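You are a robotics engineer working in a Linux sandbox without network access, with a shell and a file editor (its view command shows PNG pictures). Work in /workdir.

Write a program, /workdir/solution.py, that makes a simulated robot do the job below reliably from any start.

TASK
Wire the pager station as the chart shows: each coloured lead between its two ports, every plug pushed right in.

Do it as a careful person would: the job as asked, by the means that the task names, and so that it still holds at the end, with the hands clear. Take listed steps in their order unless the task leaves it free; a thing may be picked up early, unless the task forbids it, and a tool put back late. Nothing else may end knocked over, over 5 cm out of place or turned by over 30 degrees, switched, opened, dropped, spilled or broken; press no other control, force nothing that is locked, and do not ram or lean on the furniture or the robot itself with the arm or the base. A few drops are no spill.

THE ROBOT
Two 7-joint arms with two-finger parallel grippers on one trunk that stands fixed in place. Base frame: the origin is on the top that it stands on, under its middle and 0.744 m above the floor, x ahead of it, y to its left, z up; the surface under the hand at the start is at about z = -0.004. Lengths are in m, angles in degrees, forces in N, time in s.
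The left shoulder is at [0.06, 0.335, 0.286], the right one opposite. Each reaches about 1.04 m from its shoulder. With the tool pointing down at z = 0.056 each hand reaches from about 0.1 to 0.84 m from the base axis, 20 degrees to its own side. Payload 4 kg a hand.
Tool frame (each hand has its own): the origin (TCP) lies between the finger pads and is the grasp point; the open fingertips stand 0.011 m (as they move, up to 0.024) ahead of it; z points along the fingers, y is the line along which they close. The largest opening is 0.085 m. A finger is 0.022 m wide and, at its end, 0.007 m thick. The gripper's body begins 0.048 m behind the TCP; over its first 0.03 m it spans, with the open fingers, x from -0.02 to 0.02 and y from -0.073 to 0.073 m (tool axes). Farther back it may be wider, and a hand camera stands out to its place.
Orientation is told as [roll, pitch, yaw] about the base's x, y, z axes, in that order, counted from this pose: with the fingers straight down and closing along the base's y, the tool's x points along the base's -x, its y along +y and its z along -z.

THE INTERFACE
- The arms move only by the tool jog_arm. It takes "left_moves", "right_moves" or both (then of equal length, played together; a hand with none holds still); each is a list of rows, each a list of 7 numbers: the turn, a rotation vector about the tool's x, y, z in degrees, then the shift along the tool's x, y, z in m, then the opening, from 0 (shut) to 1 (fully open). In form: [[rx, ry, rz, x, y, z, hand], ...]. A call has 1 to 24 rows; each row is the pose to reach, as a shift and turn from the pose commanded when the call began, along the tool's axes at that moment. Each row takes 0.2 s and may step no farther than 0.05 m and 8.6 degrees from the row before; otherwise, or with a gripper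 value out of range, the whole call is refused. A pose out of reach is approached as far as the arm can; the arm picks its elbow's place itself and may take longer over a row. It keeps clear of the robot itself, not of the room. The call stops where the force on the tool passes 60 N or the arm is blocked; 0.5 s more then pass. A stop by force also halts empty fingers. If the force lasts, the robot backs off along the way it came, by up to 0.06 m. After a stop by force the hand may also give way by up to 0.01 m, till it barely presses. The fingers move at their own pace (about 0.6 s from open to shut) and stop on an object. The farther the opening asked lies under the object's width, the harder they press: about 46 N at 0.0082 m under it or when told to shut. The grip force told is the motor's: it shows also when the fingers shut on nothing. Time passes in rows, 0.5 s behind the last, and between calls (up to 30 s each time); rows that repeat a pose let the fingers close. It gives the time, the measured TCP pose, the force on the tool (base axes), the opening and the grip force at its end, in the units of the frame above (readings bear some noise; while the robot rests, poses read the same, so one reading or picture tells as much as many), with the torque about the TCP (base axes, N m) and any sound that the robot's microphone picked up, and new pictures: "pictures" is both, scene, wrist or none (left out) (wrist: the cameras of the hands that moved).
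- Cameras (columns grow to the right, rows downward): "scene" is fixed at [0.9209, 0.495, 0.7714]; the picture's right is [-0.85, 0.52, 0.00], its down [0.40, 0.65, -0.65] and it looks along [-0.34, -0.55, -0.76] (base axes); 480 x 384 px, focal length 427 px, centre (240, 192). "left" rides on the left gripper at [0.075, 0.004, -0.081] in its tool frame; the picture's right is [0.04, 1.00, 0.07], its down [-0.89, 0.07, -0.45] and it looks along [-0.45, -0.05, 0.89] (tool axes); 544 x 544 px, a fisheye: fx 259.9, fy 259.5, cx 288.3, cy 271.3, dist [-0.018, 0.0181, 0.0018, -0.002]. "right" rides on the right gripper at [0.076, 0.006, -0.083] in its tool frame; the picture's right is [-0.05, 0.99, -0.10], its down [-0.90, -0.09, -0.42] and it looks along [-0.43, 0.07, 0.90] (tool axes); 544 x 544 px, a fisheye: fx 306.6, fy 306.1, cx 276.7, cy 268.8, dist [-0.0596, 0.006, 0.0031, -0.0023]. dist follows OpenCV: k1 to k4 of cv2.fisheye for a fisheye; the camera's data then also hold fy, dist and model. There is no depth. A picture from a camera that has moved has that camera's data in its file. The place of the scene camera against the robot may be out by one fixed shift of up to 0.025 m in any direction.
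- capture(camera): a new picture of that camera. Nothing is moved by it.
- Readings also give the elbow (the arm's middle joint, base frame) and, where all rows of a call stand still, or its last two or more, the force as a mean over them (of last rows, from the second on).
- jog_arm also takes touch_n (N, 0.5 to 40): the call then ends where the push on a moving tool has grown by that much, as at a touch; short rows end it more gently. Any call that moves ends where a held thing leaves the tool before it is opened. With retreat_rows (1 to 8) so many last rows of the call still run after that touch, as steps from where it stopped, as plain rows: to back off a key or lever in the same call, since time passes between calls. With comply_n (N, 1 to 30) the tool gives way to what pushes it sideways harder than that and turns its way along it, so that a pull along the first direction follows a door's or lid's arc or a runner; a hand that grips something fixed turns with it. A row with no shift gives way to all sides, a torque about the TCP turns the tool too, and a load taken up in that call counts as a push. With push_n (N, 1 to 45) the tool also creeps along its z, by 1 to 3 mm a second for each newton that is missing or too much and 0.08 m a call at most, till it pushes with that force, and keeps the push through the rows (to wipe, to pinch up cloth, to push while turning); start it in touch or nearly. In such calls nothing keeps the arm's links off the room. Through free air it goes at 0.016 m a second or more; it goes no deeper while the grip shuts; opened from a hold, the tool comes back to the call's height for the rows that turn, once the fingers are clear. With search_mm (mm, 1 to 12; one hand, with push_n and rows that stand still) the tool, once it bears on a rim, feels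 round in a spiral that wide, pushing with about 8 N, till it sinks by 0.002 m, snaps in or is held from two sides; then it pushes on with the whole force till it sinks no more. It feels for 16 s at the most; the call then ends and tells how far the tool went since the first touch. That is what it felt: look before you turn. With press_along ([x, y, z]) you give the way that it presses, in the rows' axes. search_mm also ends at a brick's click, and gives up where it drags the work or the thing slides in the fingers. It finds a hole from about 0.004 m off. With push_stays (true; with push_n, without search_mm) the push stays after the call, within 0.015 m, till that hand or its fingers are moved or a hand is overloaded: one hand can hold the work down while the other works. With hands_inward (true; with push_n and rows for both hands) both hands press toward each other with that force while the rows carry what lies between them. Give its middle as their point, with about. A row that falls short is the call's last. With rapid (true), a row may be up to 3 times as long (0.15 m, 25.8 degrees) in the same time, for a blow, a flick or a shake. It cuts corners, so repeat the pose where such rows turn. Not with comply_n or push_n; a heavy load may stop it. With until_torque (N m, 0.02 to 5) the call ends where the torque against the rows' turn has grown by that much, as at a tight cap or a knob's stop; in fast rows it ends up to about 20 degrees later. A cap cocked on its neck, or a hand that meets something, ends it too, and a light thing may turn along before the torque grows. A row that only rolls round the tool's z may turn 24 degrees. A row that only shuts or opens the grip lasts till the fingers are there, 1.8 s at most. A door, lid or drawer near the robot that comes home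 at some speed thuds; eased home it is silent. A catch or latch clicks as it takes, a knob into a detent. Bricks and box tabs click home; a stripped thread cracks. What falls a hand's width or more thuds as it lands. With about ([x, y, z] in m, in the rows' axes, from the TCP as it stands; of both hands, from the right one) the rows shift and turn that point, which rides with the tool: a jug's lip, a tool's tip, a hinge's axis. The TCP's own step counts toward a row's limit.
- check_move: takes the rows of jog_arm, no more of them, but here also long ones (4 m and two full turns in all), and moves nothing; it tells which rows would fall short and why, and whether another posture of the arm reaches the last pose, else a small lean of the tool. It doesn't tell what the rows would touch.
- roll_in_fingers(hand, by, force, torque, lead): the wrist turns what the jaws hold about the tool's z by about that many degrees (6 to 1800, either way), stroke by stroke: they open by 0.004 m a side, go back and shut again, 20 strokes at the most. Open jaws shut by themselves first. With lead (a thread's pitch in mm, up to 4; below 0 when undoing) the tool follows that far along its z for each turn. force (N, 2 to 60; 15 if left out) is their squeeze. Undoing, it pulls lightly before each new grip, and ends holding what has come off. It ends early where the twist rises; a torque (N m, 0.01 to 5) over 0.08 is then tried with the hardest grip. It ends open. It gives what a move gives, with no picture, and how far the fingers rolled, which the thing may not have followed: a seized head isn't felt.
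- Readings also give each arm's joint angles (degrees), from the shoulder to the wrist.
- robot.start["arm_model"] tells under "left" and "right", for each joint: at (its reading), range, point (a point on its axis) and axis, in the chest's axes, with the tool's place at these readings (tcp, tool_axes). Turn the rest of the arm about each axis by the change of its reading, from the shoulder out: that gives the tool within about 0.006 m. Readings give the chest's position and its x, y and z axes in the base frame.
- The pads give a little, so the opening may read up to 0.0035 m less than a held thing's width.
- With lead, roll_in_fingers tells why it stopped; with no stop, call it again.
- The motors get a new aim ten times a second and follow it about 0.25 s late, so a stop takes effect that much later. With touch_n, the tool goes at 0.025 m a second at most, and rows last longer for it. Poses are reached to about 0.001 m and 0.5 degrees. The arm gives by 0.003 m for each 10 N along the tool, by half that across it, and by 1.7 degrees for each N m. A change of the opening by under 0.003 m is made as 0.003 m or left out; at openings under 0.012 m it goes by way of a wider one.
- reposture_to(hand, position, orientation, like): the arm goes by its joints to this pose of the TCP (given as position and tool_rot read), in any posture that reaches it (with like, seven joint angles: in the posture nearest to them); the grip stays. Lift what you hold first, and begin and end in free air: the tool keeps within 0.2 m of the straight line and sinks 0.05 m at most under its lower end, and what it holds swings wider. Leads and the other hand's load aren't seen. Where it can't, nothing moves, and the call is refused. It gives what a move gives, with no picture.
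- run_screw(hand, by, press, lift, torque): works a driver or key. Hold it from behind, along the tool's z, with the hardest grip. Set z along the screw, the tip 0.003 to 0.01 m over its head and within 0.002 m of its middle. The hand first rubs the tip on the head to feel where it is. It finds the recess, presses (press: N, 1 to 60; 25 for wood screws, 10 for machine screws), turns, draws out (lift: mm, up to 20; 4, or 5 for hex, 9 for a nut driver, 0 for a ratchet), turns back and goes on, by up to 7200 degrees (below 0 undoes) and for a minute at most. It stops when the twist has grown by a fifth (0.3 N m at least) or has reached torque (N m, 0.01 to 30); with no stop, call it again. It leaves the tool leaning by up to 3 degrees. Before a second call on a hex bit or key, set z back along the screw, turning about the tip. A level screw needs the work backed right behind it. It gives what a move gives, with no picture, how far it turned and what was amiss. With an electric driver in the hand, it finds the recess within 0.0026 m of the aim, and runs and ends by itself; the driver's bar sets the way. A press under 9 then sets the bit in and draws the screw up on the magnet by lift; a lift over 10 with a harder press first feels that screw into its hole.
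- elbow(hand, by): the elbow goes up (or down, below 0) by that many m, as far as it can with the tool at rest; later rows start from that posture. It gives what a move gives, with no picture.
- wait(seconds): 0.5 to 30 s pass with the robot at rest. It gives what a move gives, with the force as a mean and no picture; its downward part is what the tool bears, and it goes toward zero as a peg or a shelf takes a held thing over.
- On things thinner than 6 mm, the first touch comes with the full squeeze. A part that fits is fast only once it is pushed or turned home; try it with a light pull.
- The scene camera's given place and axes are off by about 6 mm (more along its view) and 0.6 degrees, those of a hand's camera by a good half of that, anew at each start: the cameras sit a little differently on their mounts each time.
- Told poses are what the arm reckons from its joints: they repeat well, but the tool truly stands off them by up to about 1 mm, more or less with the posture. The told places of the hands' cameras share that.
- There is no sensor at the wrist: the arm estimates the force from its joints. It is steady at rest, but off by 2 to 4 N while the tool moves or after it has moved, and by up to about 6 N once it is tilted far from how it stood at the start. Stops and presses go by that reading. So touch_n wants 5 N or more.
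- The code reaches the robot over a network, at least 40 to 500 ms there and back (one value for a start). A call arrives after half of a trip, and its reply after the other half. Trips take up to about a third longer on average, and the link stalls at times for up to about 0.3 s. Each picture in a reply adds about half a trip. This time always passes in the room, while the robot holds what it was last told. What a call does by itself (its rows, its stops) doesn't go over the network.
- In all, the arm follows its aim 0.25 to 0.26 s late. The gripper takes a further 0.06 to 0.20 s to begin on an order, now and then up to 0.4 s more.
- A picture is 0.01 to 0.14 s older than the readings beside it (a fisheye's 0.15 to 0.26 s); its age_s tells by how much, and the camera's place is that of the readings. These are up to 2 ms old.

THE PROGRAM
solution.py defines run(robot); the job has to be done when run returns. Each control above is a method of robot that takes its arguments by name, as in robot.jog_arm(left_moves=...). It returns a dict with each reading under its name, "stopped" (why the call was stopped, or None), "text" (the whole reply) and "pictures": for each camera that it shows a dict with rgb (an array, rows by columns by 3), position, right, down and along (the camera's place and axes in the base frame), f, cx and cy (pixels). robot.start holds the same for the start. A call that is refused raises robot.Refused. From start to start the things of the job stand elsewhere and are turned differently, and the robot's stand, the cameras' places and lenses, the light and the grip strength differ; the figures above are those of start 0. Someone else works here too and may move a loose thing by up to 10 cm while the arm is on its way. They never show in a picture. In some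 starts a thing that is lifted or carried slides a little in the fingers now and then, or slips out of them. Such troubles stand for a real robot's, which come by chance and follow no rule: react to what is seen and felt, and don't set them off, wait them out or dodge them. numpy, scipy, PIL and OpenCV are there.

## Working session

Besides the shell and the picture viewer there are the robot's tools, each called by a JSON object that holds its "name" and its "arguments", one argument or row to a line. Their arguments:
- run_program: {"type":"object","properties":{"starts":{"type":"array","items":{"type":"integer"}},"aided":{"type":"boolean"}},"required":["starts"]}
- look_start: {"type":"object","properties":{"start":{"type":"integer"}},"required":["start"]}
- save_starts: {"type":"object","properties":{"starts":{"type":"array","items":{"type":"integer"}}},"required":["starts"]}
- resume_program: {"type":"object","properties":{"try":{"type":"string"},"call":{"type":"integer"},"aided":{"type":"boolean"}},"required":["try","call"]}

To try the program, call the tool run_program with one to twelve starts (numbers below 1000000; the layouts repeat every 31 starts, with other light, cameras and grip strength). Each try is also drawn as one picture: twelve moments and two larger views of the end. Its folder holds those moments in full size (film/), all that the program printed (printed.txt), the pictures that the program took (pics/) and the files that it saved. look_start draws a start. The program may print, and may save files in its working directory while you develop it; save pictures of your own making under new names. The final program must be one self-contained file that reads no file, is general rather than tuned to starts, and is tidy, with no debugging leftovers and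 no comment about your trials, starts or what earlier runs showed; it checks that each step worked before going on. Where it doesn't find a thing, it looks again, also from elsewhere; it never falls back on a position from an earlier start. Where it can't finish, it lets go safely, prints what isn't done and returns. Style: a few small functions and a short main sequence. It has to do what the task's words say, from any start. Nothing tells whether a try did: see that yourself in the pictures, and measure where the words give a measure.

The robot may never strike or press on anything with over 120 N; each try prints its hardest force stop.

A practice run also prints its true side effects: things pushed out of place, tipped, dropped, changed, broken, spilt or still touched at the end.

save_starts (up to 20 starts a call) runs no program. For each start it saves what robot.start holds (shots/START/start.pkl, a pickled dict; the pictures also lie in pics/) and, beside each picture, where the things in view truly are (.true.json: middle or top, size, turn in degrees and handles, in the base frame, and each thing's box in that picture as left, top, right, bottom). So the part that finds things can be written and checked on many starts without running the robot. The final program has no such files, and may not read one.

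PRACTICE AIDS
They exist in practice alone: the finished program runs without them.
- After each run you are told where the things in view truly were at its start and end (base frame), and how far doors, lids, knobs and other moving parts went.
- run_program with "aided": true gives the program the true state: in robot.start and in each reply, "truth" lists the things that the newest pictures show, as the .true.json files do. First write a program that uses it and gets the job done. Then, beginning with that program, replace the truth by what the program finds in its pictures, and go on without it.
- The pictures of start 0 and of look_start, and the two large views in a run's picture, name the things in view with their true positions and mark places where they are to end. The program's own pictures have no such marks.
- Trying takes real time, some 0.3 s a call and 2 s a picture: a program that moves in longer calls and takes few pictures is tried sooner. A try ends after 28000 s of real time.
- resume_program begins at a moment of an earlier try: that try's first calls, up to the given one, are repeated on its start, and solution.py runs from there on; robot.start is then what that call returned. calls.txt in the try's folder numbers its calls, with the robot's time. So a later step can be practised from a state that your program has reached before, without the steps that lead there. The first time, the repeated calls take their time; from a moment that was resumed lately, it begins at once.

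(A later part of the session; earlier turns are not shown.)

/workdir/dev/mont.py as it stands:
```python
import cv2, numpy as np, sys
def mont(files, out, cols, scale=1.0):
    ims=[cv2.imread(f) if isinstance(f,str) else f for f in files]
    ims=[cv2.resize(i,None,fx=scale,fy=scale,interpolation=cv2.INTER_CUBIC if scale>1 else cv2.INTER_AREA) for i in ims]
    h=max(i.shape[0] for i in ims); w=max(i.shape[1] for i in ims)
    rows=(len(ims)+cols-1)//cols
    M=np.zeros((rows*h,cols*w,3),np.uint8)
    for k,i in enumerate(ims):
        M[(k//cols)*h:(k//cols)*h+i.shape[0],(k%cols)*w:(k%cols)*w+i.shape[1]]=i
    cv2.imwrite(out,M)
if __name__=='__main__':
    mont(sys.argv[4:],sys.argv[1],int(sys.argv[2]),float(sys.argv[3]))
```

```bash
cd /workdir; cat > dev/stat.py <<'E'
import json,glob,pickle,os
import numpy as np
for s in sorted(map(int,os.listdir('shots'))):
    T={}
    for c in ['scene','left','right']:
        for t in json.load(open(f'shots/{s}/pics/000_{c}.true.json'))['things']:
            T[(t['name'],tuple(t.get('centre',t.get('top',[]))))]=t
    d=pickle.load(open(f'shots/{s}/start.pkl','rb'))
    P=d['pictures']
    print(s,[(t['name'][:8],t['centre'],t.get('size'),t.get('yaw'),t.get('foot_top_z')) for t in T.values() if 'plug' not in t['name'] and 'lead' not in t['name']],'f',[ (round(P[c]['f']),P[c]['rgb'].shape[:2],P[c].get('model','')[:1]) for c in ['left','right']])
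    print('    ',' '.join(f"{t['name'][0]}({t['centre'][0]:.2f},{t['centre'][1]:.2f},{t['yaw']%180:.0f})" for k,t in sorted(T.items())[::1] if 'plug' in t['name']), sorted(set(tuple(t['size'][1:]) for t in T.values() if 'plug' in t['name'])))
E
python3 dev/stat.py | sed 's/0\././g'
```

```text
0 [('pager st', [.386, -.001, .058], [.714, .113, .124], 94.0, [-.004, .12])] f [(260, (544, 544), 'f'), (307, (544, 544), 'f')]
     b(.70,-.21,95) b(.70,-.26,95) g(.69,-.12,68) g(.70,-.09,67) p(.60,.34,118) p(.62,.31,118) r(.69,-.30,96) r(.70,-.34,96) y(.59,.24,93) y(.59,.20,93) [(.012, .048), (.012, .052)]
1 [('wiring c', [.195, -.01, .129], [.42, .193, .265], 81.0, [-.004, .262])] f [(281, (544, 544), 'f'), (267, (544, 544), 'f')]
     b(.69,-.30,84) b(.70,-.26,84) g(.67,-.21,85) g(.68,-.17,85) p(.71,.30,116) p(.73,.27,116) r(.68,-.38,63) r(.70,-.34,63) y(.61,.15,89) y(.61,.11,91) [(.011, .047), (.011, .051)]
2 [('wiring c', [.212, .052, .129], [.42, .193, .265], 98.0, [-.004, .261])] f [(268, (544, 544), 'f'), (278, (544, 544), 'f')]
     b(.62,-.08,62) b(.64,-.04,62) g(.67,-.18,86) g(.67,-.15,86) p(.59,.23,124) p(.61,.20,124) r(.68,-.30,73) r(.69,-.26,72) y(.72,.25,80) y(.73,.29,80) [(.012, .049), (.012, .054)]
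3 [('pager st', [.423, .016, .058], [.711, .113, .123], 97.0, [-.004, .119])] f [(290, (544, 544), 'f'), (261, (544, 544), 'f')]
     b(.74,-.22,94) b(.74,-.26,94) g(.71,-.04,105) g(.72,-.07,105) p(.64,.33,126) p(.66,.29,125) r(.73,-.30,94) r(.73,-.34,91) y(.69,.20,94) y(.69,.16,94) [(.011, .047), (.011, .052)]
4 [('wiring c', [.228, .106, .133], [.42, .193, .265], 79.0, [.0, .265])] f [(269, (544, 544), 'f'), (275, (544, 544), 'f')]
     b(.59,-.23,71) b(.60,-.19,71) g(.70,-.17,88) g(.70,-.13,88) p(.76,.33,101) p(.76,.29,102) r(.57,-.31,108) r(.58,-.34,107) y(.69,.15,74) y(.70,.19,74) [(.012, .049), (.012, .053)]
5 [('wiring c', [.207, -.043, .132], [.42, .193, .265], 97.0, [-.001, .265])] f [(282, (544, 544), 'f'), (281, (544, 544), 'f')]
     b(.70,-.17,97) b(.71,-.21,98) g(.67,-.07,86) g(.67,-.03,86) p(.63,.34,68) p(.64,.38,68) r(.69,-.29,78) r(.69,-.25,78) y(.60,.26,117) y(.62,.22,117) [(.012, .048), (.012, .053)]
6 [('pager st', [.391, .105, .06], [.694, .11, .12], 106.0, [.0, .12])] f [(256, (544, 544), 'f'), (277, (544, 544), 'f')]
     b(.75,-.06,105) b(.76,-.10,105) g(.71,.04,135) g(.74,.01,135) p(.59,.45,104) p(.60,.41,105) r(.70,-.15,120) r(.72,-.19,120) y(.62,.37,141) y(.65,.34,141) [(.011, .046), (.011, .05)]
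7 [('pager st', [.427, -.045, .055], [.723, .115, .125], 93.0, [-.007, .118])] f [(288, (544, 544), 'f'), (273, (544, 544), 'f')]
     b(.74,-.25,96) b(.74,-.29,91) g(.71,-.17,79) g(.72,-.13,79) p(.69,.33,115) p(.71,.29,116) r(.76,-.36,91) r(.76,-.32,90) y(.72,.13,95) y(.72,.09,95) [(.012, .048), (.012, .052)]
8 [('wiring c', [.235, .001, .128], [.42, .193, .265], 95.0, [-.005, .261])] f [(270, (544, 544), 'f'), (286, (544, 544), 'f')]
     b(.67,-.27,94) b(.68,-.31,94) g(.75,-.06,105) g(.76,-.10,105) p(.66,.19,85) p(.66,.23,86) r(.75,-.34,86) r(.75,-.30,86) y(.69,.11,65) y(.71,.15,65) [(.012, .049), (.012, .054)]
9 [('pager st', [.434, .032, .058], [.715, .113, .124], 74.0, [-.004, .12])] f [(278, (544, 544), 'f'), (260, (544, 544), 'f')]
     b(.58,-.25,93) b(.58,-.29,92) g(.67,-.24,72) g(.69,-.20,72) p(.77,.27,85) p(.77,.31,85) r(.66,-.35,81) r(.66,-.31,81) y(.68,.17,47) y(.70,.20,47) [(.012, .048), (.012, .052)]
10 [('pager st', [.447, .031, .061], [.707, .112, .123], 79.0, [-.001, .123])] f [(298, (544, 544), 'f'), (262, (544, 544), 'f')]
     b(.68,-.34,79) b(.69,-.30,78) g(.56,-.25,55) g(.58,-.22,53) p(.77,.09,67) p(.79,.12,66) r(.67,-.42,83) r(.67,-.38,83) y(.76,-.00,78) y(.76,.04,78) [(.011, .047), (.011, .051)]
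11 [('pager st', [.39, -.014, .058], [.726, .115, .126], 8.0, [-.005, .121])] f [(287, (544, 544), 'f'), (257, (544, 544), 'f')]
     b(.63,-.33,78) b(.64,-.29,80) g(.65,-.12,101) g(.66,-.16,101) p(.74,.28,99) p(.74,.24,99) r(.60,-.41,89) r(.60,-.37,88) y(.70,.13,59) y(.72,.17,59) [(.012, .048), (.012, .053)]
12 [('pager st', [.433, .006, .059], [.692, .11, .12], 93.0, [-.002, .119])] f [(258, (544, 544), 'f'), (278, (544, 544), 'f')]
     b(.64,-.07,97) b(.64,-.11,96) g(.70,-.06,113) g(.72,-.10,114) p(.61,.40,102) p(.62,.36,93) r(.75,-.25,132) r(.78,-.28,132) y(.62,.21,103) y(.63,.17,104) [(.011, .046), (.011, .05)]
13 [('pager st', [.434, -.027, .051], [.69, .109, .12], 78.0, [-.009, .111])] f [(266, (544, 544), 'f'), (277, (544, 544), 'f')]
     b(.62,-.28,79) b(.63,-.23,17) g(.71,-.22,98) g(.71,-.26,98) p(.75,.17,53) p(.77,.21,53) r(.63,-.42,88) r(.63,-.38,88) y(.69,.06,52) y(.71,.09,52) [(.011, .046), (.011, .05)]
14 [('pager st', [.453, -.008, .061], [.734, .116, .127], 98.0, [-.002, .125])] f [(273, (544, 544), 'f'), (281, (544, 544), 'f')]
     b(.70,-.13,124) b(.70,-.17,99) g(.76,-.07,119) g(.78,-.11,119) p(.71,.35,115) p(.73,.32,115) r(.73,-.26,97) r(.73,-.29,97) y(.65,.23,124) y(.67,.20,125) [(.012, .049), (.012, .053)]
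15 [('pager st', [.447, -.041, .055], [.709, .113, .123], 76.0, [-.006, .117])] f [(278, (544, 544), 'f'), (277, (544, 544), 'f')]
     b(.68,-.34,79) b(.69,-.31,78) g(.69,-.26,71) g(.70,-.22,71) p(.80,.23,71) p(.81,.27,74) r(.60,-.41,64) r(.62,-.38,64) y(.73,.05,74) y(.74,.09,73) [(.011, .047), (.011, .051)]
16 [('pager st', [.417, .074, .059], [.712, .113, .123], 96.0, [-.002, .121])] f [(264, (544, 544), 'f'), (284, (544, 544), 'f')]
     b(.73,-.14,95) b(.73,-.18,95) g(.71,-.04,87) g(.71,.00,86) p(.69,.42,100) p(.70,.39,100) r(.70,-.23,101) r(.71,-.27,101) y(.63,.29,115) y(.65,.26,115) [(.011, .047), (.011, .052)]
17 [('pager st', [.435, -.036, .059], [.736, .117, .128], 95.0, [-.006, .123])] f [(269, (544, 544), 'f'), (282, (544, 544), 'f')]
     b(.76,-.20,95) b(.76,-.24,95) g(.63,-.17,68) g(.64,-.13,68) p(.72,.22,70) p(.74,.26,72) r(.70,-.33,81) r(.70,-.29,81) y(.64,.16,88) y(.64,.20,88) [(.012, .049), (.012, .053)]
18 [] f [(273, (544, 544), 'f'), (263, (544, 544), 'f')]
     b(.74,-.15,91) b(.74,-.19,91) g(.64,-.09,107) g(.65,-.13,107) p(.75,.35,85) p(.75,.40,85) r(.68,-.27,83) r(.69,-.23,83) y(.65,.23,60) y(.67,.27,61) [(.012, .049), (.012, .053)]
19 [('pager st', [.415, -.049, .054], [.717, .114, .124], 94.0, [-.009, .116])] f [(252, (544, 544), 'f'), (257, (544, 544), 'f')]
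     b(.72,-.24,95) b(.73,-.28,95) g(.64,-.16,60) g(.66,-.13,60) p(.61,.31,112) p(.63,.27,111) r(.72,-.36,85) r(.72,-.32,85) y(.58,.10,72) y(.59,.14,72) [(.012, .048), (.012, .052)]
20 [('pager st', [.446, .074, .057], [.7, .111, .121], 73.0, [-.004, .117])] f [(284, (544, 544), 'f'), (278, (544, 544), 'f')]
     b(.65,-.31,76) b(.66,-.27,75) g(.71,-.12,91) g(.71,-.08,90) p(.77,.29,93) p(.77,.25,93) r(.63,-.38,79) r(.64,-.34,78) y(.74,.10,63) y(.76,.14,63) [(.011, .047), (.011, .051)]
21 [('pager st', [.408, -.035, .061], [.737, .117, .128], 84.0, [-.003, .125])] f [(289, (544, 544), 'f'), (274, (544, 544), 'f')]
     b(.68,-.31,78) b(.68,-.27,84) g(.67,-.11,92) g(.67,-.15,92) p(.73,.23,71) p(.74,.27,71) r(.66,-.38,80) r(.66,-.34,80) y(.63,.14,52) y(.66,.17,52) [(.012, .049), (.012, .053)]
22 [('pager st', [.439, -.021, .056], [.74, .117, .128], 78.0, [-.008, .12])] f [(269, (544, 544), 'f'), (261, (544, 544), 'f')]
     b(.58,-.23,76) b(.59,-.19,66) g(.63,-.30,45) g(.65,-.27,45) p(.73,.24,108) p(.75,.20,104) r(.63,-.40,98) r(.64,-.44,98) y(.73,.04,94) y(.73,.01,94) [(.012, .049), (.012, .054)]
23 [('pager st', [.461, -.014, .055], [.714, .113, .124], 87.0, [-.007, .116])] f [(270, (544, 544), 'f'), (271, (544, 544), 'f')]
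     b(.75,-.29,89) b(.75,-.25,89) g(.73,-.14,61) g(.75,-.10,61) p(.69,.30,62) p(.71,.34,65) r(.70,-.36,76) r(.71,-.32,76) y(.71,.15,63) y(.73,.18,63) [(.012, .048), (.012, .052)]
24 [('pager st', [.43, -.093, .057], [.728, .115, .126], 94.0, [-.006, .12])] f [(280, (544, 544), 'f'), (281, (544, 544), 'f')]
     b(.74,-.25,95) b(.75,-.29,95) g(.75,-.15,92) g(.76,-.19,92) p(.62,.28,73) p(.64,.32,73) r(.71,-.37,77) r(.72,-.33,76) y(.60,.17,98) y(.61,.13,98) [(.012, .048), (.012, .053)]
25 [('pager st', [.461, .067, .052], [.695, .11, .121], 10.0, [-.009, .112])] f [(268, (544, 544), 'f'), (268, (544, 544), 'f')]
     b(.73,-.18,97) b(.73,-.22,96) g(.70,-.06,73) g(.72,-.02,73) p(.65,.42,107) p(.67,.38,108) r(.80,-.21,109) r(.81,-.24,109) y(.71,.18,68) y(.73,.21,67) [(.011, .046), (.011, .05)]
26 [('pager st', [.433, -.053, .055], [.687, .109, .119], 83.0, [-.004, .115])] f [(276, (544, 544), 'f'), (286, (544, 544), 'f')]
     b(.56,-.32,80) b(.57,-.28,68) g(.65,-.32,51) g(.67,-.29,53) p(.77,.18,84) p(.77,.22,84) r(.67,-.41,80) r(.68,-.37,80) y(.73,.07,105) y(.74,.04,105) [(.011, .046), (.011, .05)]
27 [('wiring c', [.19, -.005, .128], [.42, .193, .265], 98.0, [-.004, .261])] f [(268, (544, 544), 'f'), (292, (544, 544), 'f')]
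     b(.75,-.10,101) b(.75,-.14,100) g(.59,-.02,92) g(.60,-.06,92) p(.58,.42,125) p(.60,.39,125) r(.67,-.18,114) r(.69,-.21,114) y(.66,.28,99) y(.67,.24,99) [(.011, .047), (.011, .052)]
28 [('pager st', [.418, .057, .055], [.718, .114, .124], 89.0, [-.007, .118])] f [(277, (544, 544), 'f'), (278, (544, 544), 'f')]
     b(.62,-.24,42) b(.62,-.27,130) g(.68,-.07,59) g(.70,-.04,58) p(.69,.39,93) p(.69,.35,94) r(.70,-.29,77) r(.70,-.26,78) y(.62,.22,58) y(.64,.26,58) [(.012, .048), (.012, .052)]
29 [('pager st', [.391, -.171, .059], [.71, .113, .123], 81.0, [-.003, .121])] f [(293, (544, 544), 'f'), (281, (544, 544), 'f')]
     b(.60,-.38,83) b(.60,-.34,83) g(.67,-.27,93) g(.67,-.31,92) p(.70,.10,95) p(.70,.06,95) r(.66,-.48,71) r(.67,-.44,71) y(.72,-.08,62) y(.74,-.04,62) [(.011, .047), (.011, .052)]
30 [('pager st', [.436, -.021, .05], [.694, .11, .12], 103.0, [-.01, .111])] f [(292, (544, 544), 'f'), (283, (544, 544), 'f')]
     b(.79,-.15,102) b(.79,-.19,105) g(.75,-.02,73) g(.77,.01,72) p(.59,.39,93) p(.59,.35,93) r(.78,-.27,85) r(.78,-.23,42) y(.63,.25,72) y(.65,.29,72) [(.011, .046), (.011, .05)]
31 [('pager st', [.386, -.001, .058], [.714, .113, .124], 94.0, [-.004, .12])] f [(289, (544, 544), 'f'), (269, (544, 544), 'f')]
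     b(.70,-.21,95) b(.70,-.26,95) g(.69,-.12,68) g(.70,-.09,67) p(.60,.34,118) p(.62,.31,118) r(.69,-.30,96) r(.70,-.34,96) y(.59,.24,93) y(.59,.20,93) [(.012, .048), (.012, .052)]
32 [('pager st', [.434, .023, .057], [.7, .111, .121], 86.0, [-.004, .119])] f [(265, (544, 544), 'f'), (279, (544, 544), 'f')]
     b(.69,-.30,84) b(.70,-.26,84) g(.67,-.21,85) g(.68,-.17,85) p(.71,.30,116) p(.73,.27,116) r(.68,-.38,63) r(.70,-.34,63) y(.61,.15,89) y(.61,.11,91) [(.011, .047), (.011, .051)]
33 [('pager st', [.427, .054, .061], [.744, .118, .129], 91.0, [-.004, .125])] f [(290, (544, 544), 'f'), (272, (544, 544), 'f')]
     b(.62,-.08,62) b(.64,-.04,62) g(.67,-.18,86) g(.67,-.15,86) p(.59,.23,124) p(.61,.20,124) r(.68,-.30,73) r(.69,-.26,72) y(.72,.25,80) y(.73,.29,80) [(.012, .049), (.012, .054)]
62 [('pager st', [.386, -.001, .058], [.714, .113, .124], 94.0, [-.004, .12])] f [(283, (544, 544), 'f'), (272, (544, 544), 'f')]
     b(.70,-.21,95) b(.70,-.26,95) g(.69,-.12,68) g(.70,-.09,67) p(.60,.34,118) p(.62,.31,118) r(.69,-.30,96) r(.70,-.34,96) y(.59,.24,93) y(.59,.20,93) [(.012, .048), (.012, .052)]
63 [('pager st', [.434, .023, .057], [.7, .111, .121], 86.0, [-.004, .119])] f [(272, (544, 544), 'f'), (270, (544, 544), 'f')]
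     b(.69,-.30,84) b(.70,-.26,84) g(.67,-.21,85) g(.68,-.17,85) p(.71,.30,116) p(.73,.27,116) r(.68,-.38,63) r(.70,-.34,63) y(.61,.15,89) y(.61,.11,91) [(.011, .047), (.011, .051)]
```

```bash
cd /workdir; python3 -c "
import pickle,os
import numpy as np
for s in sorted(map(int,os.listdir('shots')))[:31]:
    d=pickle.load(open(f'shots/{s}/start.pkl','rb'))
    print(s,*[(np.round(d[h+'_position'],2).tolist(),round(d[h+'_tool_rot'][2]),np.round(d[h+'_joint angles']).astype(int).tolist()) for h in ['left','right']], np.round(d['pictures']['scene']['position'],1))
" | sed 's/0\././g;s/, /,/g' | head -16; python3 dev/mont.py dev/m.png 3 1 shots/{0,2,6}/pics/000_left.png shots/{0,2,6}/pics/000_right.png
```

```text
0 ([.44,.14,.35],0,[2,19,-36,79,11,85,143]) ([.46,-.28,.27],0,[-41,40,-84,94,41,83,133]) [.9 .5 .8]
1 ([.36,.11,.37],0,[14,9,-27,86,4,85,140]) ([.49,-.23,.31],0,[-25,31,-62,82,27,83,143]) [1.  .5 .7]
2 ([.33,.18,.37],0,[31,0,2,95,0,86,151]) ([.42,-.17,.35],0,[-14,18,-51,84,14,85,143]) [ 1.  -.4  .7]
3 ([.42,.19,.36],0,[-8,13,-36,86,8,84,151]) ([.47,-.28,.27],0,[-29,24,-52,93,20,73,153]) [1.  .6 1.2]
4 ([.42,.2,.34],0,[-31,25,-76,89,24,85,134]) ([.41,-.21,.36],0,[-15,11,-42,88,8,84,153]) [ .6 -.8  .4]
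5 ([.33,.18,.38],0,[28,-1,0,95,0,86,152]) ([.42,-.18,.33],0,[-9,15,-41,88,10,81,148]) [ 1.1 -.5  1.1]
6 ([.39,.24,.33],0,[-41,41,-104,96,40,95,117]) ([.44,-.13,.32],0,[0,21,-40,83,14,81,140]) [.9 .7 .7]
7 ([.45,.08,.33],0,[19,23,-20,75,8,84,141]) ([.47,-.28,.31],0,[-39,34,-80,87,34,87,140]) [ 1.  -.4  .8]
8 ([.43,.16,.32],0,[-3,17,-37,87,10,79,145]) ([.41,-.22,.35],0,[-17,10,-42,89,7,83,154]) [ 1.1 -.5  .7]
9 ([.43,.16,.33],0,[-2,17,-35,86,10,80,146]) ([.5,-.34,.24],0,[16,22,24,93,-9,67,-170]) [1.  .5 .8]
10 ([.45,.07,.38],0,[22,23,-18,66,7,92,141]) ([.49,-.34,.29],0,[47,32,79,90,-32,84,-146]) [1.4 .5 1. ]
11 ([.44,.14,.35],0,[5,17,-29,80,8,85,146]) ([.5,-.34,.24],0,[-41,36,-67,91,34,76,149]) [1.5 .9 1.1]
12 ([.43,.17,.33],0,[-4,16,-37,86,10,81,146]) ([.43,-.15,.29],0,[-3,20,-40,90,13,75,142]) [ 1.1 -.7  .3]
13 ([.54,.08,.29],0,[12,35,-30,64,17,84,141]) ([.48,-.25,.32],0,[-29,30,-66,82,28,85,143]) [ .8 -.9  .3]
14 ([.43,.15,.28],0,[2,20,-33,92,11,72,144]) ([.5,-.21,.29],0,[-17,30,-53,82,24,79,143]) [ 1.2 -.5  .4]
15 ([.54,.09,.32],0,[13,34,-29,61,16,88,143]) ([.46,-.29,.27],0,[-44,42,-89,94,42,86,132]) [ 1.3 -1.2  1.1]
```

View /workdir/dev/m.png

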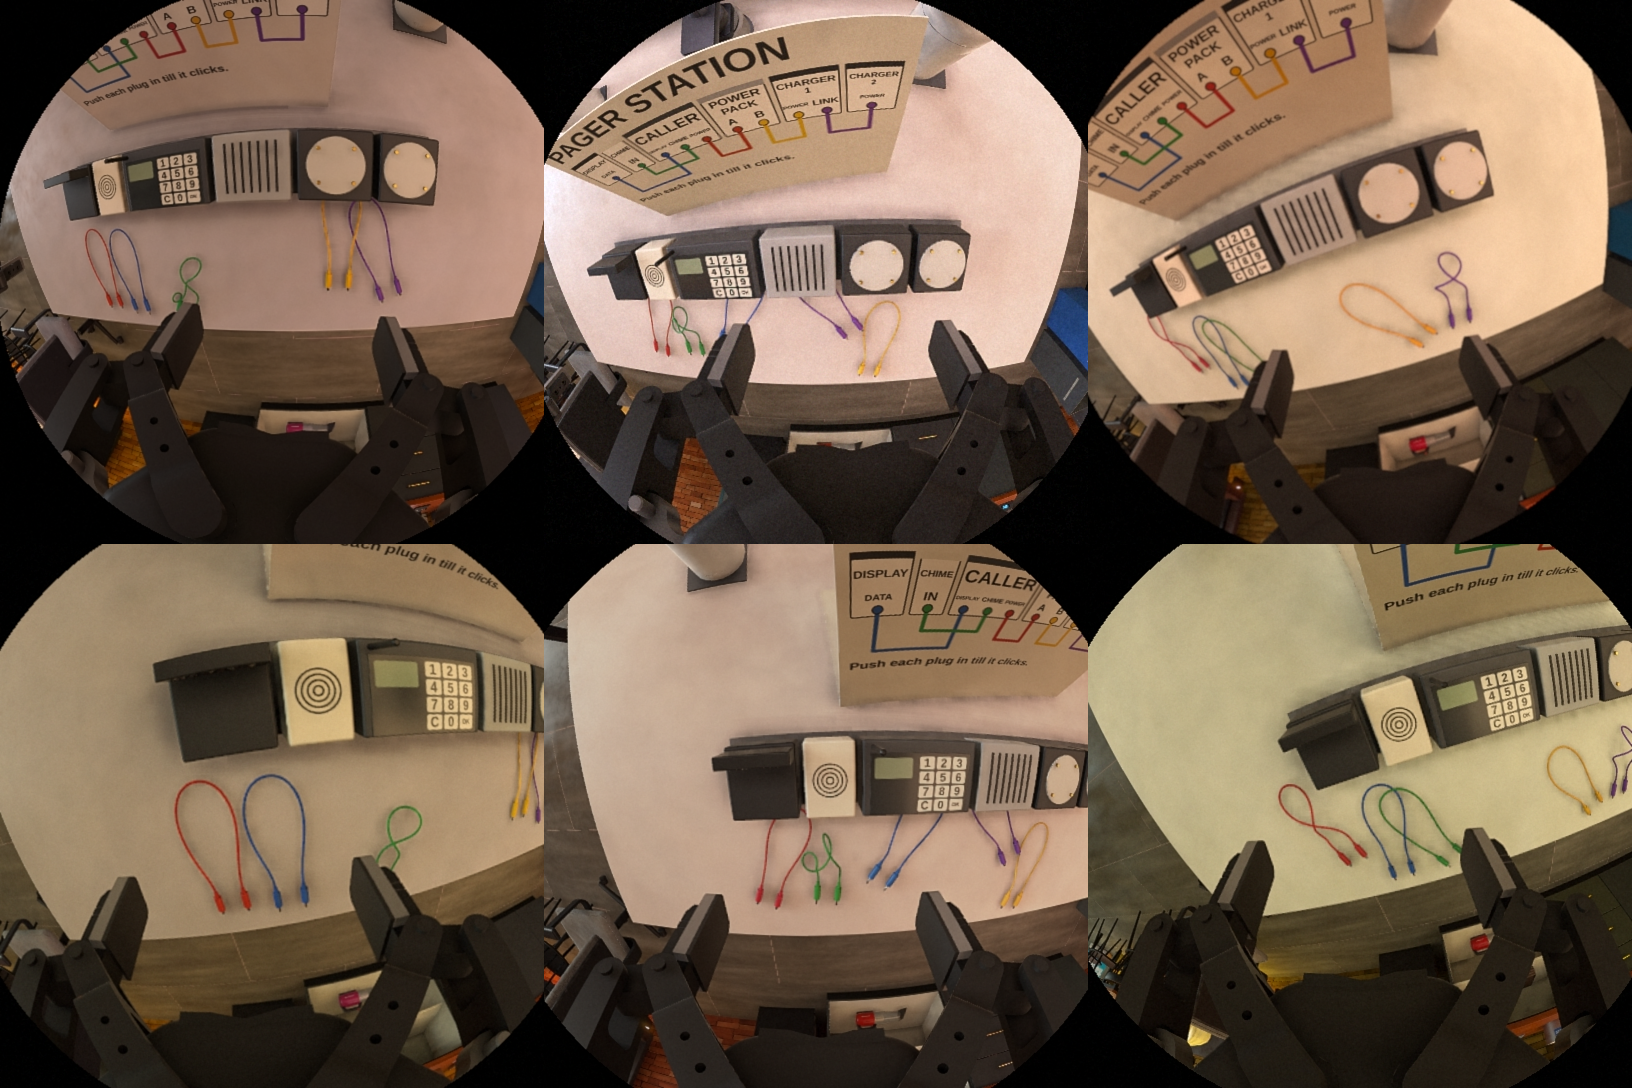

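```bash
cd /workdir; cat > dev/base.py <<'E'
import numpy as np, cv2, pickle
from scipy.spatial.transform import Rotation as Rot
DOWN=np.diag([-1.,1.,-1.])
def ori(yaw,pitch=0,roll=0):
    return Rot.from_euler('xyz',[roll,pitch,yaw],degrees=True).as_matrix()@DOWN
class Arm:
    def __init__(s,robot,side):
        s.robot=robot; s.side=side; s.r=robot.start; s.open=min(1,s.r[side+'_width']/0.085)
    @property
    def p(s): return np.array(s.r[s.side+'_position'],float)
    @property
    def rpy(s): return np.array(s.r[s.side+'_tool_rot'],float)
    @property
    def R(s): return ori(*s.rpy[::-1])
    def get(s,k): return s.r[s.side+'_'+k]
    def jog(s,rows,**kw):
        s.r=s.robot.jog_arm(**{s.side+'_moves':[list(map(float,r)) for r in rows]},**kw)
        return s.r
    def go(s,p,dyaw=0,R=None,step=0.04,**kw):
        R0=s.R; d=R0.T@(np.array(p)-s.p)
        rv=R0.T@np.array([0,0,dyaw]) if R is None else Rot.from_matrix(R0.T@R).as_rotvec(degrees=True)
        n=int(max(1,np.ceil(np.linalg.norm(d)/step),np.ceil(np.linalg.norm(rv)/8.4)))
        return s.jog([[*(rv*k/n),*(d*k/n),s.open] for k in range(1,n+1)],**kw)
    def grip(s,w,**kw):
        s.open=w/0.085
        return s.jog([[0]*6+[s.open]],**kw)
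    def show(s,t=''):
        print(t,s.r['time_s'],s.p,s.rpy,s.get('wrist_force'),s.get('torque'),s.get('width'),s.get('grasp_force'),s.get('joint angles'),s.r['stopped'])
E
cat dev/base.py > solution.py; cat >> solution.py <<'E'
def run(robot):
    a=Arm(robot,'right')
    print(robot.start['truth'])
    a.go([0.58,-0.25,0.2],pictures='wrist'); a.show()
    print(a.r['text']); print(a.r.keys())
    a.go([0.58,-0.2,0.2],-176,pictures='both'); a.show()
    a.go([0.55,-0.05,0.2],pictures='both'); a.show()
    a.go([0.52,-0.1,0.08],pictures='both'); a.show()
    a.go([0.50,-0.1,0.055],pictures='both'); a.show()
    a.go([0.51,-0.26,0.055],pictures='both'); a.show()
    a.go([0.49,0.04,0.055],pictures='both'); a.show()
    a.go([0.6,-0.2,0.1]); a.show()
    a.go([0.695,-0.215,0.06],181,pictures='both'); a.show()
    a.grip(0.032,pictures='both'); a.show()
    a.go([0.695,-0.215,0.01],touch_n=6,pictures='both'); a.show(); print(a.r['text'])
    a.go(a.p+[0,0,0.002]); a.show()
    a.grip(0.0,pictures='both'); a.show();print(a.r['text'])
    a.go(a.p+[0,0,0.06],pictures='both'); a.show()
    print([t for t in a.r['truth'] if 'blue' in t['name']])
    a.go([0.62,-0.2,0.08],-90,pictures='both'); a.show()
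    a.go([0.53,-0.17,0.06],-91,pictures='both'); a.show()
    print([t for t in a.r['truth'] if 'blue' in t['name']])
E
```

```text
(no output)
```

{"name": "run_program", "arguments": {
  "starts": [0],
  "aided": true
}}

```text
start 0: the program ran to its end; ended at 36 s after 16 calls; force stops 0; side effects: ps blue lead a is still touched; picture: runs/003_start0/film.png
truly, at the start (base frame, m): blue station lead middle [0.585, -0.25, -0.001]; blue station plug middle [0.698, -0.215, 0.001], turned 95.0 degrees; blue station plug middle [0.701, -0.256, 0.001], turned 95.0 degrees; green station lead middle [0.622, -0.086, 0.01]; green station plug middle [0.702, -0.087, 0.001], turned 67.0 degrees; green station plug middle [0.687, -0.122, 0.001], turned -112.0 degrees; red station lead middle [0.583, -0.339, -0.001]; red station plug middle [0.693, -0.304, 0.001], turned 96.0 degrees; red station plug middle [0.697, -0.345, 0.001], turned 96.0 degrees; yellow station lead middle [0.479, 0.211, -0.001]; yellow station plug middle [0.592, 0.239, 0.001], turned -87.0 degrees; yellow station plug middle [0.594, 0.199, 0.001], turned -87.0 degrees; purple station lead middle [0.507, 0.272, 0.0]; purple station plug middle [0.599, 0.342, 0.001], turned 118.0 degrees; purple station plug middle [0.618, 0.307, 0.001], turned 118.0 degrees; pager station middle [0.386, -0.001, 0.058], turned 94.0 degrees
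truly, at the end (base frame, m): blue station lead middle [0.597, -0.14, 0.011]; blue station plug middle [0.527, -0.171, 0.039], turned -86.0 degrees; blue station plug middle [0.683, -0.241, 0.001], turned 39.0 degrees; green station lead middle [0.621, -0.088, 0.01]; green station plug middle [0.702, -0.088, 0.001], turned 67.0 degrees; green station plug middle [0.687, -0.123, 0.001], turned -111.0 degrees; red station lead middle [0.583, -0.339, -0.001]; red station plug middle [0.693, -0.304, 0.001], turned 95.0 degrees; red station plug middle [0.697, -0.345, 0.001], turned 96.0 degrees; yellow station lead middle [0.479, 0.211, -0.001]; yellow station plug middle [0.592, 0.239, 0.001], turned -87.0 degrees; yellow station plug middle [0.594, 0.199, 0.001], turned -87.0 degrees; purple station lead middle [0.507, 0.272, 0.0]; purple station plug middle [0.599, 0.342, 0.001], turned 118.0 degrees; purple station plug middle [0.618, 0.307, 0.001], turned 118.0 degrees; pager station middle [0.386, -0.001, 0.058], turned 94.0 degrees
 [0.09, -0.27, 0.06] 0.0315 0.1 [-4.2, 67.4, -38.7, 57.0, 39.5, 66.7, 153.9] None
 29.1 [ 0.6953 -0.2156  0.0215] [-0.5 -0.3  4.8] [-2.6, 0.1, -0.2] [0.0, -0.32, 0.1] 0.0112 45.7 [-4.2, 67.5, -38.7, 56.7, 39.5, 66.9, 154.1] None
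time_s: 29.1
left_position: [0.4376, 0.139, 0.3525]
left_tool_rot: [-0.1, 0.0, -0.1]
left_wrist_force: [-0.1, -0.1, 0.0]
left_mean force: [-0.08, -0.12, -0.05]
left_torque: [0.02, 0.0, -0.01]
left_width: 0.0851
left_grasp_force: 0.1
left_joint angles: [1.7, 18.6, -35.8, 79.3, 10.7, 85.4, 143.3]
left_elbow: [0.191, 0.333, 0.6859]
right_position: [0.6953, -0.2156, 0.0215]
right_tool_rot: [-0.5, -0.3, 4.8]
right_wrist_force: [-2.6, 0.1, -0.2]
right_mean force: [-2.56, -0.01, -0.33]
right_torque: [0.0, -0.32, 0.1]
right_width: 0.0112
right_grasp_force: 45.7
right_joint angles: [-4.2, 67.5, -38.7, 56.7, 39.5, 66.9, 154.1]
right_elbow: [0.4459, -0.365, 0.4509]
right joints allow a turn about the tool's z of: [360.0, -30.0]
chest position: [0.0002, 0.0001, 0.2858]
chest axes: [[1.0, 0.0, 0.0], [0.0, 1.0, 0.0], [0.0, 0.0, 1.0]]
 30.3 [ 0.6943 -0.2147  0.0809] [-0.5 -0.2  4.8] [-2.2, -0.3, -0.9] [0.02, -0.22, 0.14] 0.0112 45.7 [-4.1, 63.2, -40.0, 54.6, 37.5, 72.8, 155.5] None
[{'name': 'blue station lead', 'centre': [0.587, -0.25, 0.016], 'corners': [[0.678, -0.258, 0.001], [0.673, -0.216, 0.061], [0.518, -0.236, 0.005], [0.522, -0.278, -0.002]], 'top_z': 0.061}, {'name': 'blue station plug', 'centre': [0.697, -0.214, 0.061], 'size': [0.012, 0.012, 0.052], 'yaw': 95.0, 'tilt': 90, 'foot_top_z': [0.054, 0.067]}, {'name': 'blue station plug', 'centre': [0.701, -0.256, 0.001], 'size': [0.012, 0.012, 0.052], 'yaw': 95.0, 'tilt': 90, 'foot_top_z': [-0.006, 0.009]}]
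 33.2 [ 0.6203 -0.1996  0.08  ] [ -0.5  -0.4 -85. ] [-2.0, 1.4, 0.2] [-0.19, -0.26, 0.14] 0.0112 45.8 [2.4, 50.9, -21.0, 74.1, 19.3, 59.0, 68.5] None
 36.2 [ 0.5303 -0.1708  0.0602] [  -0.6   -0.2 -176. ] [-0.9, -0.4, 0.1] [0.17, -0.07, 0.08] 0.0112 45.9 [19.6, 41.9, 2.2, 94.8, -3.0, 43.3, -11.8] None
[{'name': 'blue station lead', 'centre': [0.597, -0.14, 0.011], 'corners': [[0.668, -0.223, 0.001], [0.595, -0.075, 0.01], [0.556, -0.091, -0.002], [0.668, -0.223, 0.001]], 'top_z': 0.04}, {'name': 'blue station plug', 'centre': [0.527, -0.171, 0.04], 'size': [0.012, 0.012, 0.052], 'yaw': -85.0, 'tilt': 90, 'foot_top_z': [0.033, 0.046]}, {'name': 'blue station plug', 'centre': [0.683, -0.241, 0.001], 'size': [0.012, 0.012, 0.052], 'yaw': 39.0, 'tilt': 90, 'foot_top_z': [-0.006, 0.009]}]
```

```bash
cd /workdir; ls runs/003_start0 runs/003_start0/pics | tr '\n' ' '; cat runs/003_start0/calls.txt | cut -c1-150 | head -5; grep -v "^left_\|^chest\|^\[{" runs/003_start0/printed.txt | head -40 | cut -c1-400; python3 dev/mont.py dev/m.png 3 1.1 $(ls runs/003_start0/pics/*right.png | sed -n 3,8p)
```

```text
runs/003_start0: calls.txt film film.png pics printed.txt solution.py  runs/003_start0/pics: 000_left.json 000_left.png 000_right.json 000_right.png 000_scene.json 000_scene.png 001_right.json 001_right.png 002_right.json 002_right.png 002_scene.json 002_scene.png 003_right.json 003_right.png 003_scene.json 003_scene.png 004_right.json 004_right.png 004_scene.json 004_scene.png 005_right.json 005_right.png 005_scene.json 005_scene.png 006_right.json 006_right.png 006_scene.json 006_scene.png 007_right.json 007_right.png 007_scene.json 007_scene.png 009_right.json 009_right.png 009_scene.json 009_scene.png 010_right.json 010_right.png 010_scene.json 010_scene.png 011_right.json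 011_right.png 011_scene.json 011_scene.png 013_right.json 013_right.png 013_scene.json 013_scene.png 014_right.json 014_right.png 014_scene.json 014_scene.png 015_right.json 015_right.png 015_scene.json 015_scene.png 016_right.json 016_right.png 016_scene.json 016_scene.png 1 1.6 s jog_arm
2 6.5 s jog_arm
3 8.0 s jog_arm
4 9.6 s jog_arm
5 10.5 s jog_arm
 1.6 [ 0.5805 -0.2499  0.1996] [ 0.   0.  -0.1] [-1.5, 1.6, -0.3] [-0.28, -0.11, 0.08] 0.0851 0.0 [-23.7, 53.1, -70.9, 77.3, 49.6, 82.9, 135.3] None
time_s: 1.6
right_position: [0.5805, -0.2499, 0.1996]
right_tool_rot: [0.0, 0.0, -0.1]
right_wrist_force: [-1.5, 1.6, -0.3]
right_torque: [-0.28, -0.11, 0.08]
right_width: 0.0851
right_grasp_force: 0.0
right_joint angles: [-23.7, 53.1, -70.9, 77.3, 49.6, 82.9, 135.3]
right_elbow: [0.3611, -0.4719, 0.543]
right joints allow a turn about the tool's z of: [360.0, -50.0]
dict_keys(['stopped', 'text', 'time_s', 'left_position', 'left_tool_rot', 'left_wrist_force', 'left_torque', 'left_width', 'left_grasp_force', 'left_joint angles', 'left_elbow', 'right_position', 'right_tool_rot', 'right_wrist_force', 'right_torque', 'right_width', 'right_grasp_force', 'right_joint angles', 'right_elbow', "right joints allow a turn about the tool's z of", 'chest position', 'chest 
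 6.5 [ 0.5796 -0.2007  0.1999] [  -0.2    0.  -176.1] [-0.6, 0.8, -1.8] [-0.15, 0.05, 0.08] 0.0851 0.0 [-2.7, 39.1, -30.1, 75.9, 19.4, 70.1, -24.5] None
 8.0 [ 0.5502 -0.0495  0.1997] [   0.     0.  -176.2] [-0.7, -1.0, -0.5] [0.05, -0.07, 0.2] 0.0851 0.0 [14.9, 42.9, -29.8, 68.6, 20.7, 73.6, -39.9] None
 9.6 [ 0.5195 -0.0994  0.0803] [  -0.2    0.  -176.1] [-2.5, 0.0, -1.7] [-0.08, -0.21, 0.07] 0.0851 0.1 [10.1, 45.3, -27.5, 89.5, 24.6, 51.3, -42.3] None
 10.5 [ 0.5001 -0.1005  0.0546] [  -0.2    0.  -176.1] [-0.9, -0.8, -1.0] [0.19, -0.04, 0.1] 0.0851 0.1 [11.4, 45.8, -26.0, 94.4, 25.8, 45.7, -44.9] None
 12.1 [ 0.5103 -0.2605  0.0566] [  -0.4    0.  -176.1] [-2.5, 0.4, -1.2] [-0.08, -0.34, 0.13] 0.0851 0.1 [-9.7, 42.4, -27.7, 102.8, 27.6, 41.5, -29.0] None
 15.5 [0.4907 0.0405 0.0521] [ 1.000e-01  0.000e+00 -1.762e+02] [-0.2, -0.6, -1.1] [-0.01, -0.04, 0.03] 0.0851 0.0 [41.2, 49.9, 1.1, 78.5, -1.0, 51.7, -36.0] None
 17.7 [ 0.5994 -0.2007  0.1002] [-4.000e-01 -1.000e-01 -1.761e+02] [-3.0, 1.0, -2.2] [-0.16, -0.32, -0.04] 0.0851 0.2 [12.8, 44.5, -0.5, 79.7, 0.0, 55.9, -9.3] None
 22.7 [ 0.6952 -0.2148  0.0592] [-0.5 -0.2  4.9] [-2.0, 0.8, -2.0] [-0.21, -0.13, 0.12] 0.0851 0.1 [-4.3, 64.9, -39.9, 55.3, 38.5, 70.8, 155.0] None
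 24.1 [ 0.6954 -0.2146  0.0599] [-0.5 -0.3  4.8] [-1.2, -0.7, -0.6] [-0.01, -0.08, 0.1] 0.0315 0.0 [-4.2, 64.8, -39.9, 55.3, 38.5, 70.8, 154.9] None
 26.9 [ 0.6945 -0.2153  0.0192] [-0.4 -0.2  4.8] [-1.6, 0.1, 1.6] [-0.11, 0.02, 0.17] 0.0315 0.0 [-4.2, 67.6, -38.7, 56.9, 39.5, 66.7, 154.0] stopped in row 2 (right hand): the force on the tool changed by as much as was asked; the commanded pose now lies on the row's line, as far along as the tool got
time_s: 26.9
right_position: [0.6945, -0.2153, 0.0192]
right_tool_rot: [-0.4, -0.2, 4.8]
right_wrist_force: [-1.6, 0.1, 1.6]
right_torque: [-0.11, 0.02, 0.17]
right_width: 0.0315
right_grasp_force: 0.0
right_joint angles: [-4.2, 67.6, -38.7, 56.9, 39.5, 66.7, 154.0]
right_elbow: [0.446, -0.365, 0.4501]
right joints allow a turn about the tool's z of: [360.0, -30.0]
stopped in row 2 (right hand): the force on the tool changed by as much as was asked; the commanded pose now lies on the row's line, as far along as the tool got
 27.9 [ 0.6946 -0.2149  0.0215] [-0.5 -0.3  4.8] [-2.5, -0.7, -0.9] [0.09, -0.27, 0.06] 0.0315 0.1 [-4.2, 67.4, -38.7, 57.0, 39.5, 66.7, 153.9] None
 29.1 [ 0.6953 -0.2156  0.0215] [-0.5 -0.3  4.8] [-2.6, 0.1, -0.2] [0.0, -0.32, 0.1] 0.0112 45.7 [-4.2, 67.5, -38.7, 56.7, 39.5, 66.9, 154.1] None
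time_s: 29.1
right_position: [0.6953, -0.2156, 0.0215]
right_tool_rot: [-0.5, -0.3, 4.8]
right_wrist_force: [-2.6, 0.1, -0.2]
right_mean force: [-2.56, -0.01, -0.33]
```

View /workdir/dev/m.png

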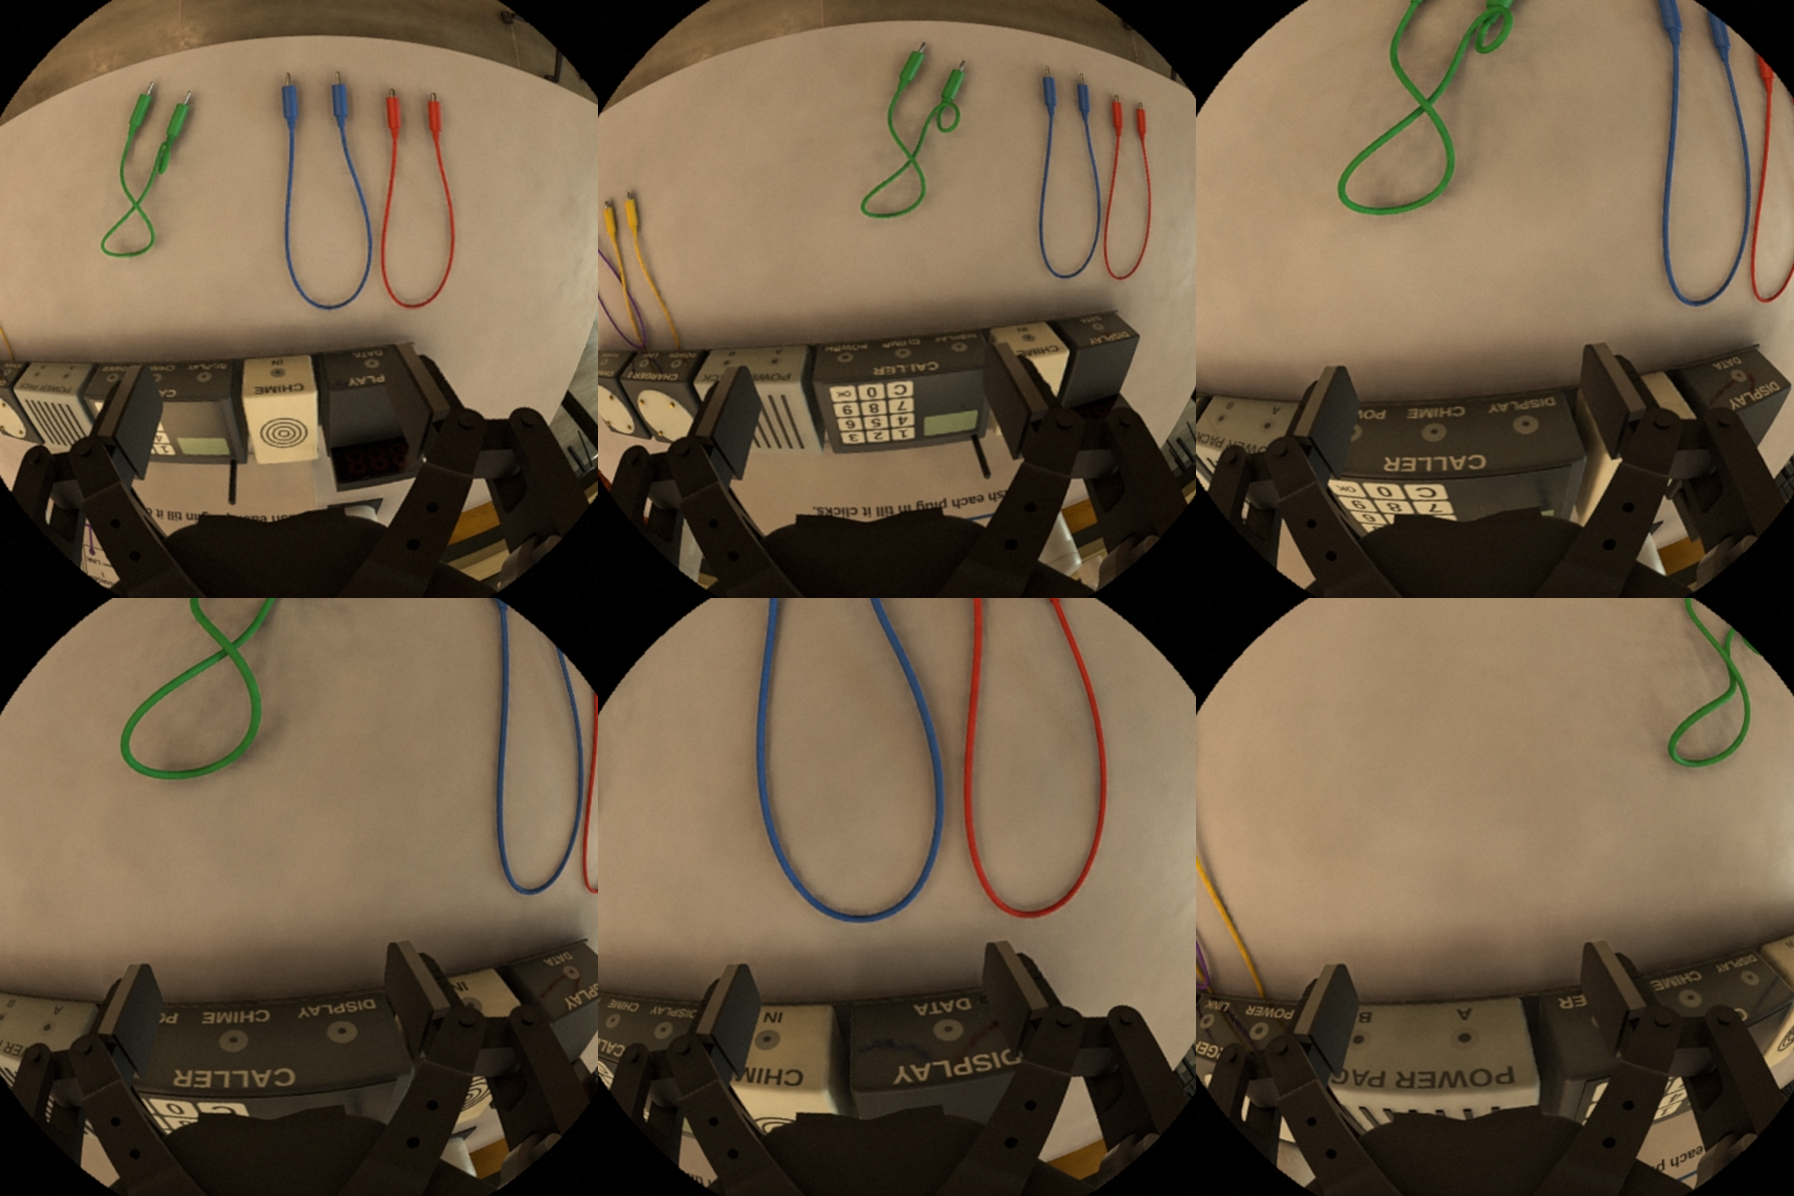

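```bash
cd /workdir; P=runs/003_start0/pics; python3 dev/mont.py dev/m.png 3 1.1 $P/{009,011,013,014,016}_right.png $P/016_scene.png
```

```text
(no output)
```

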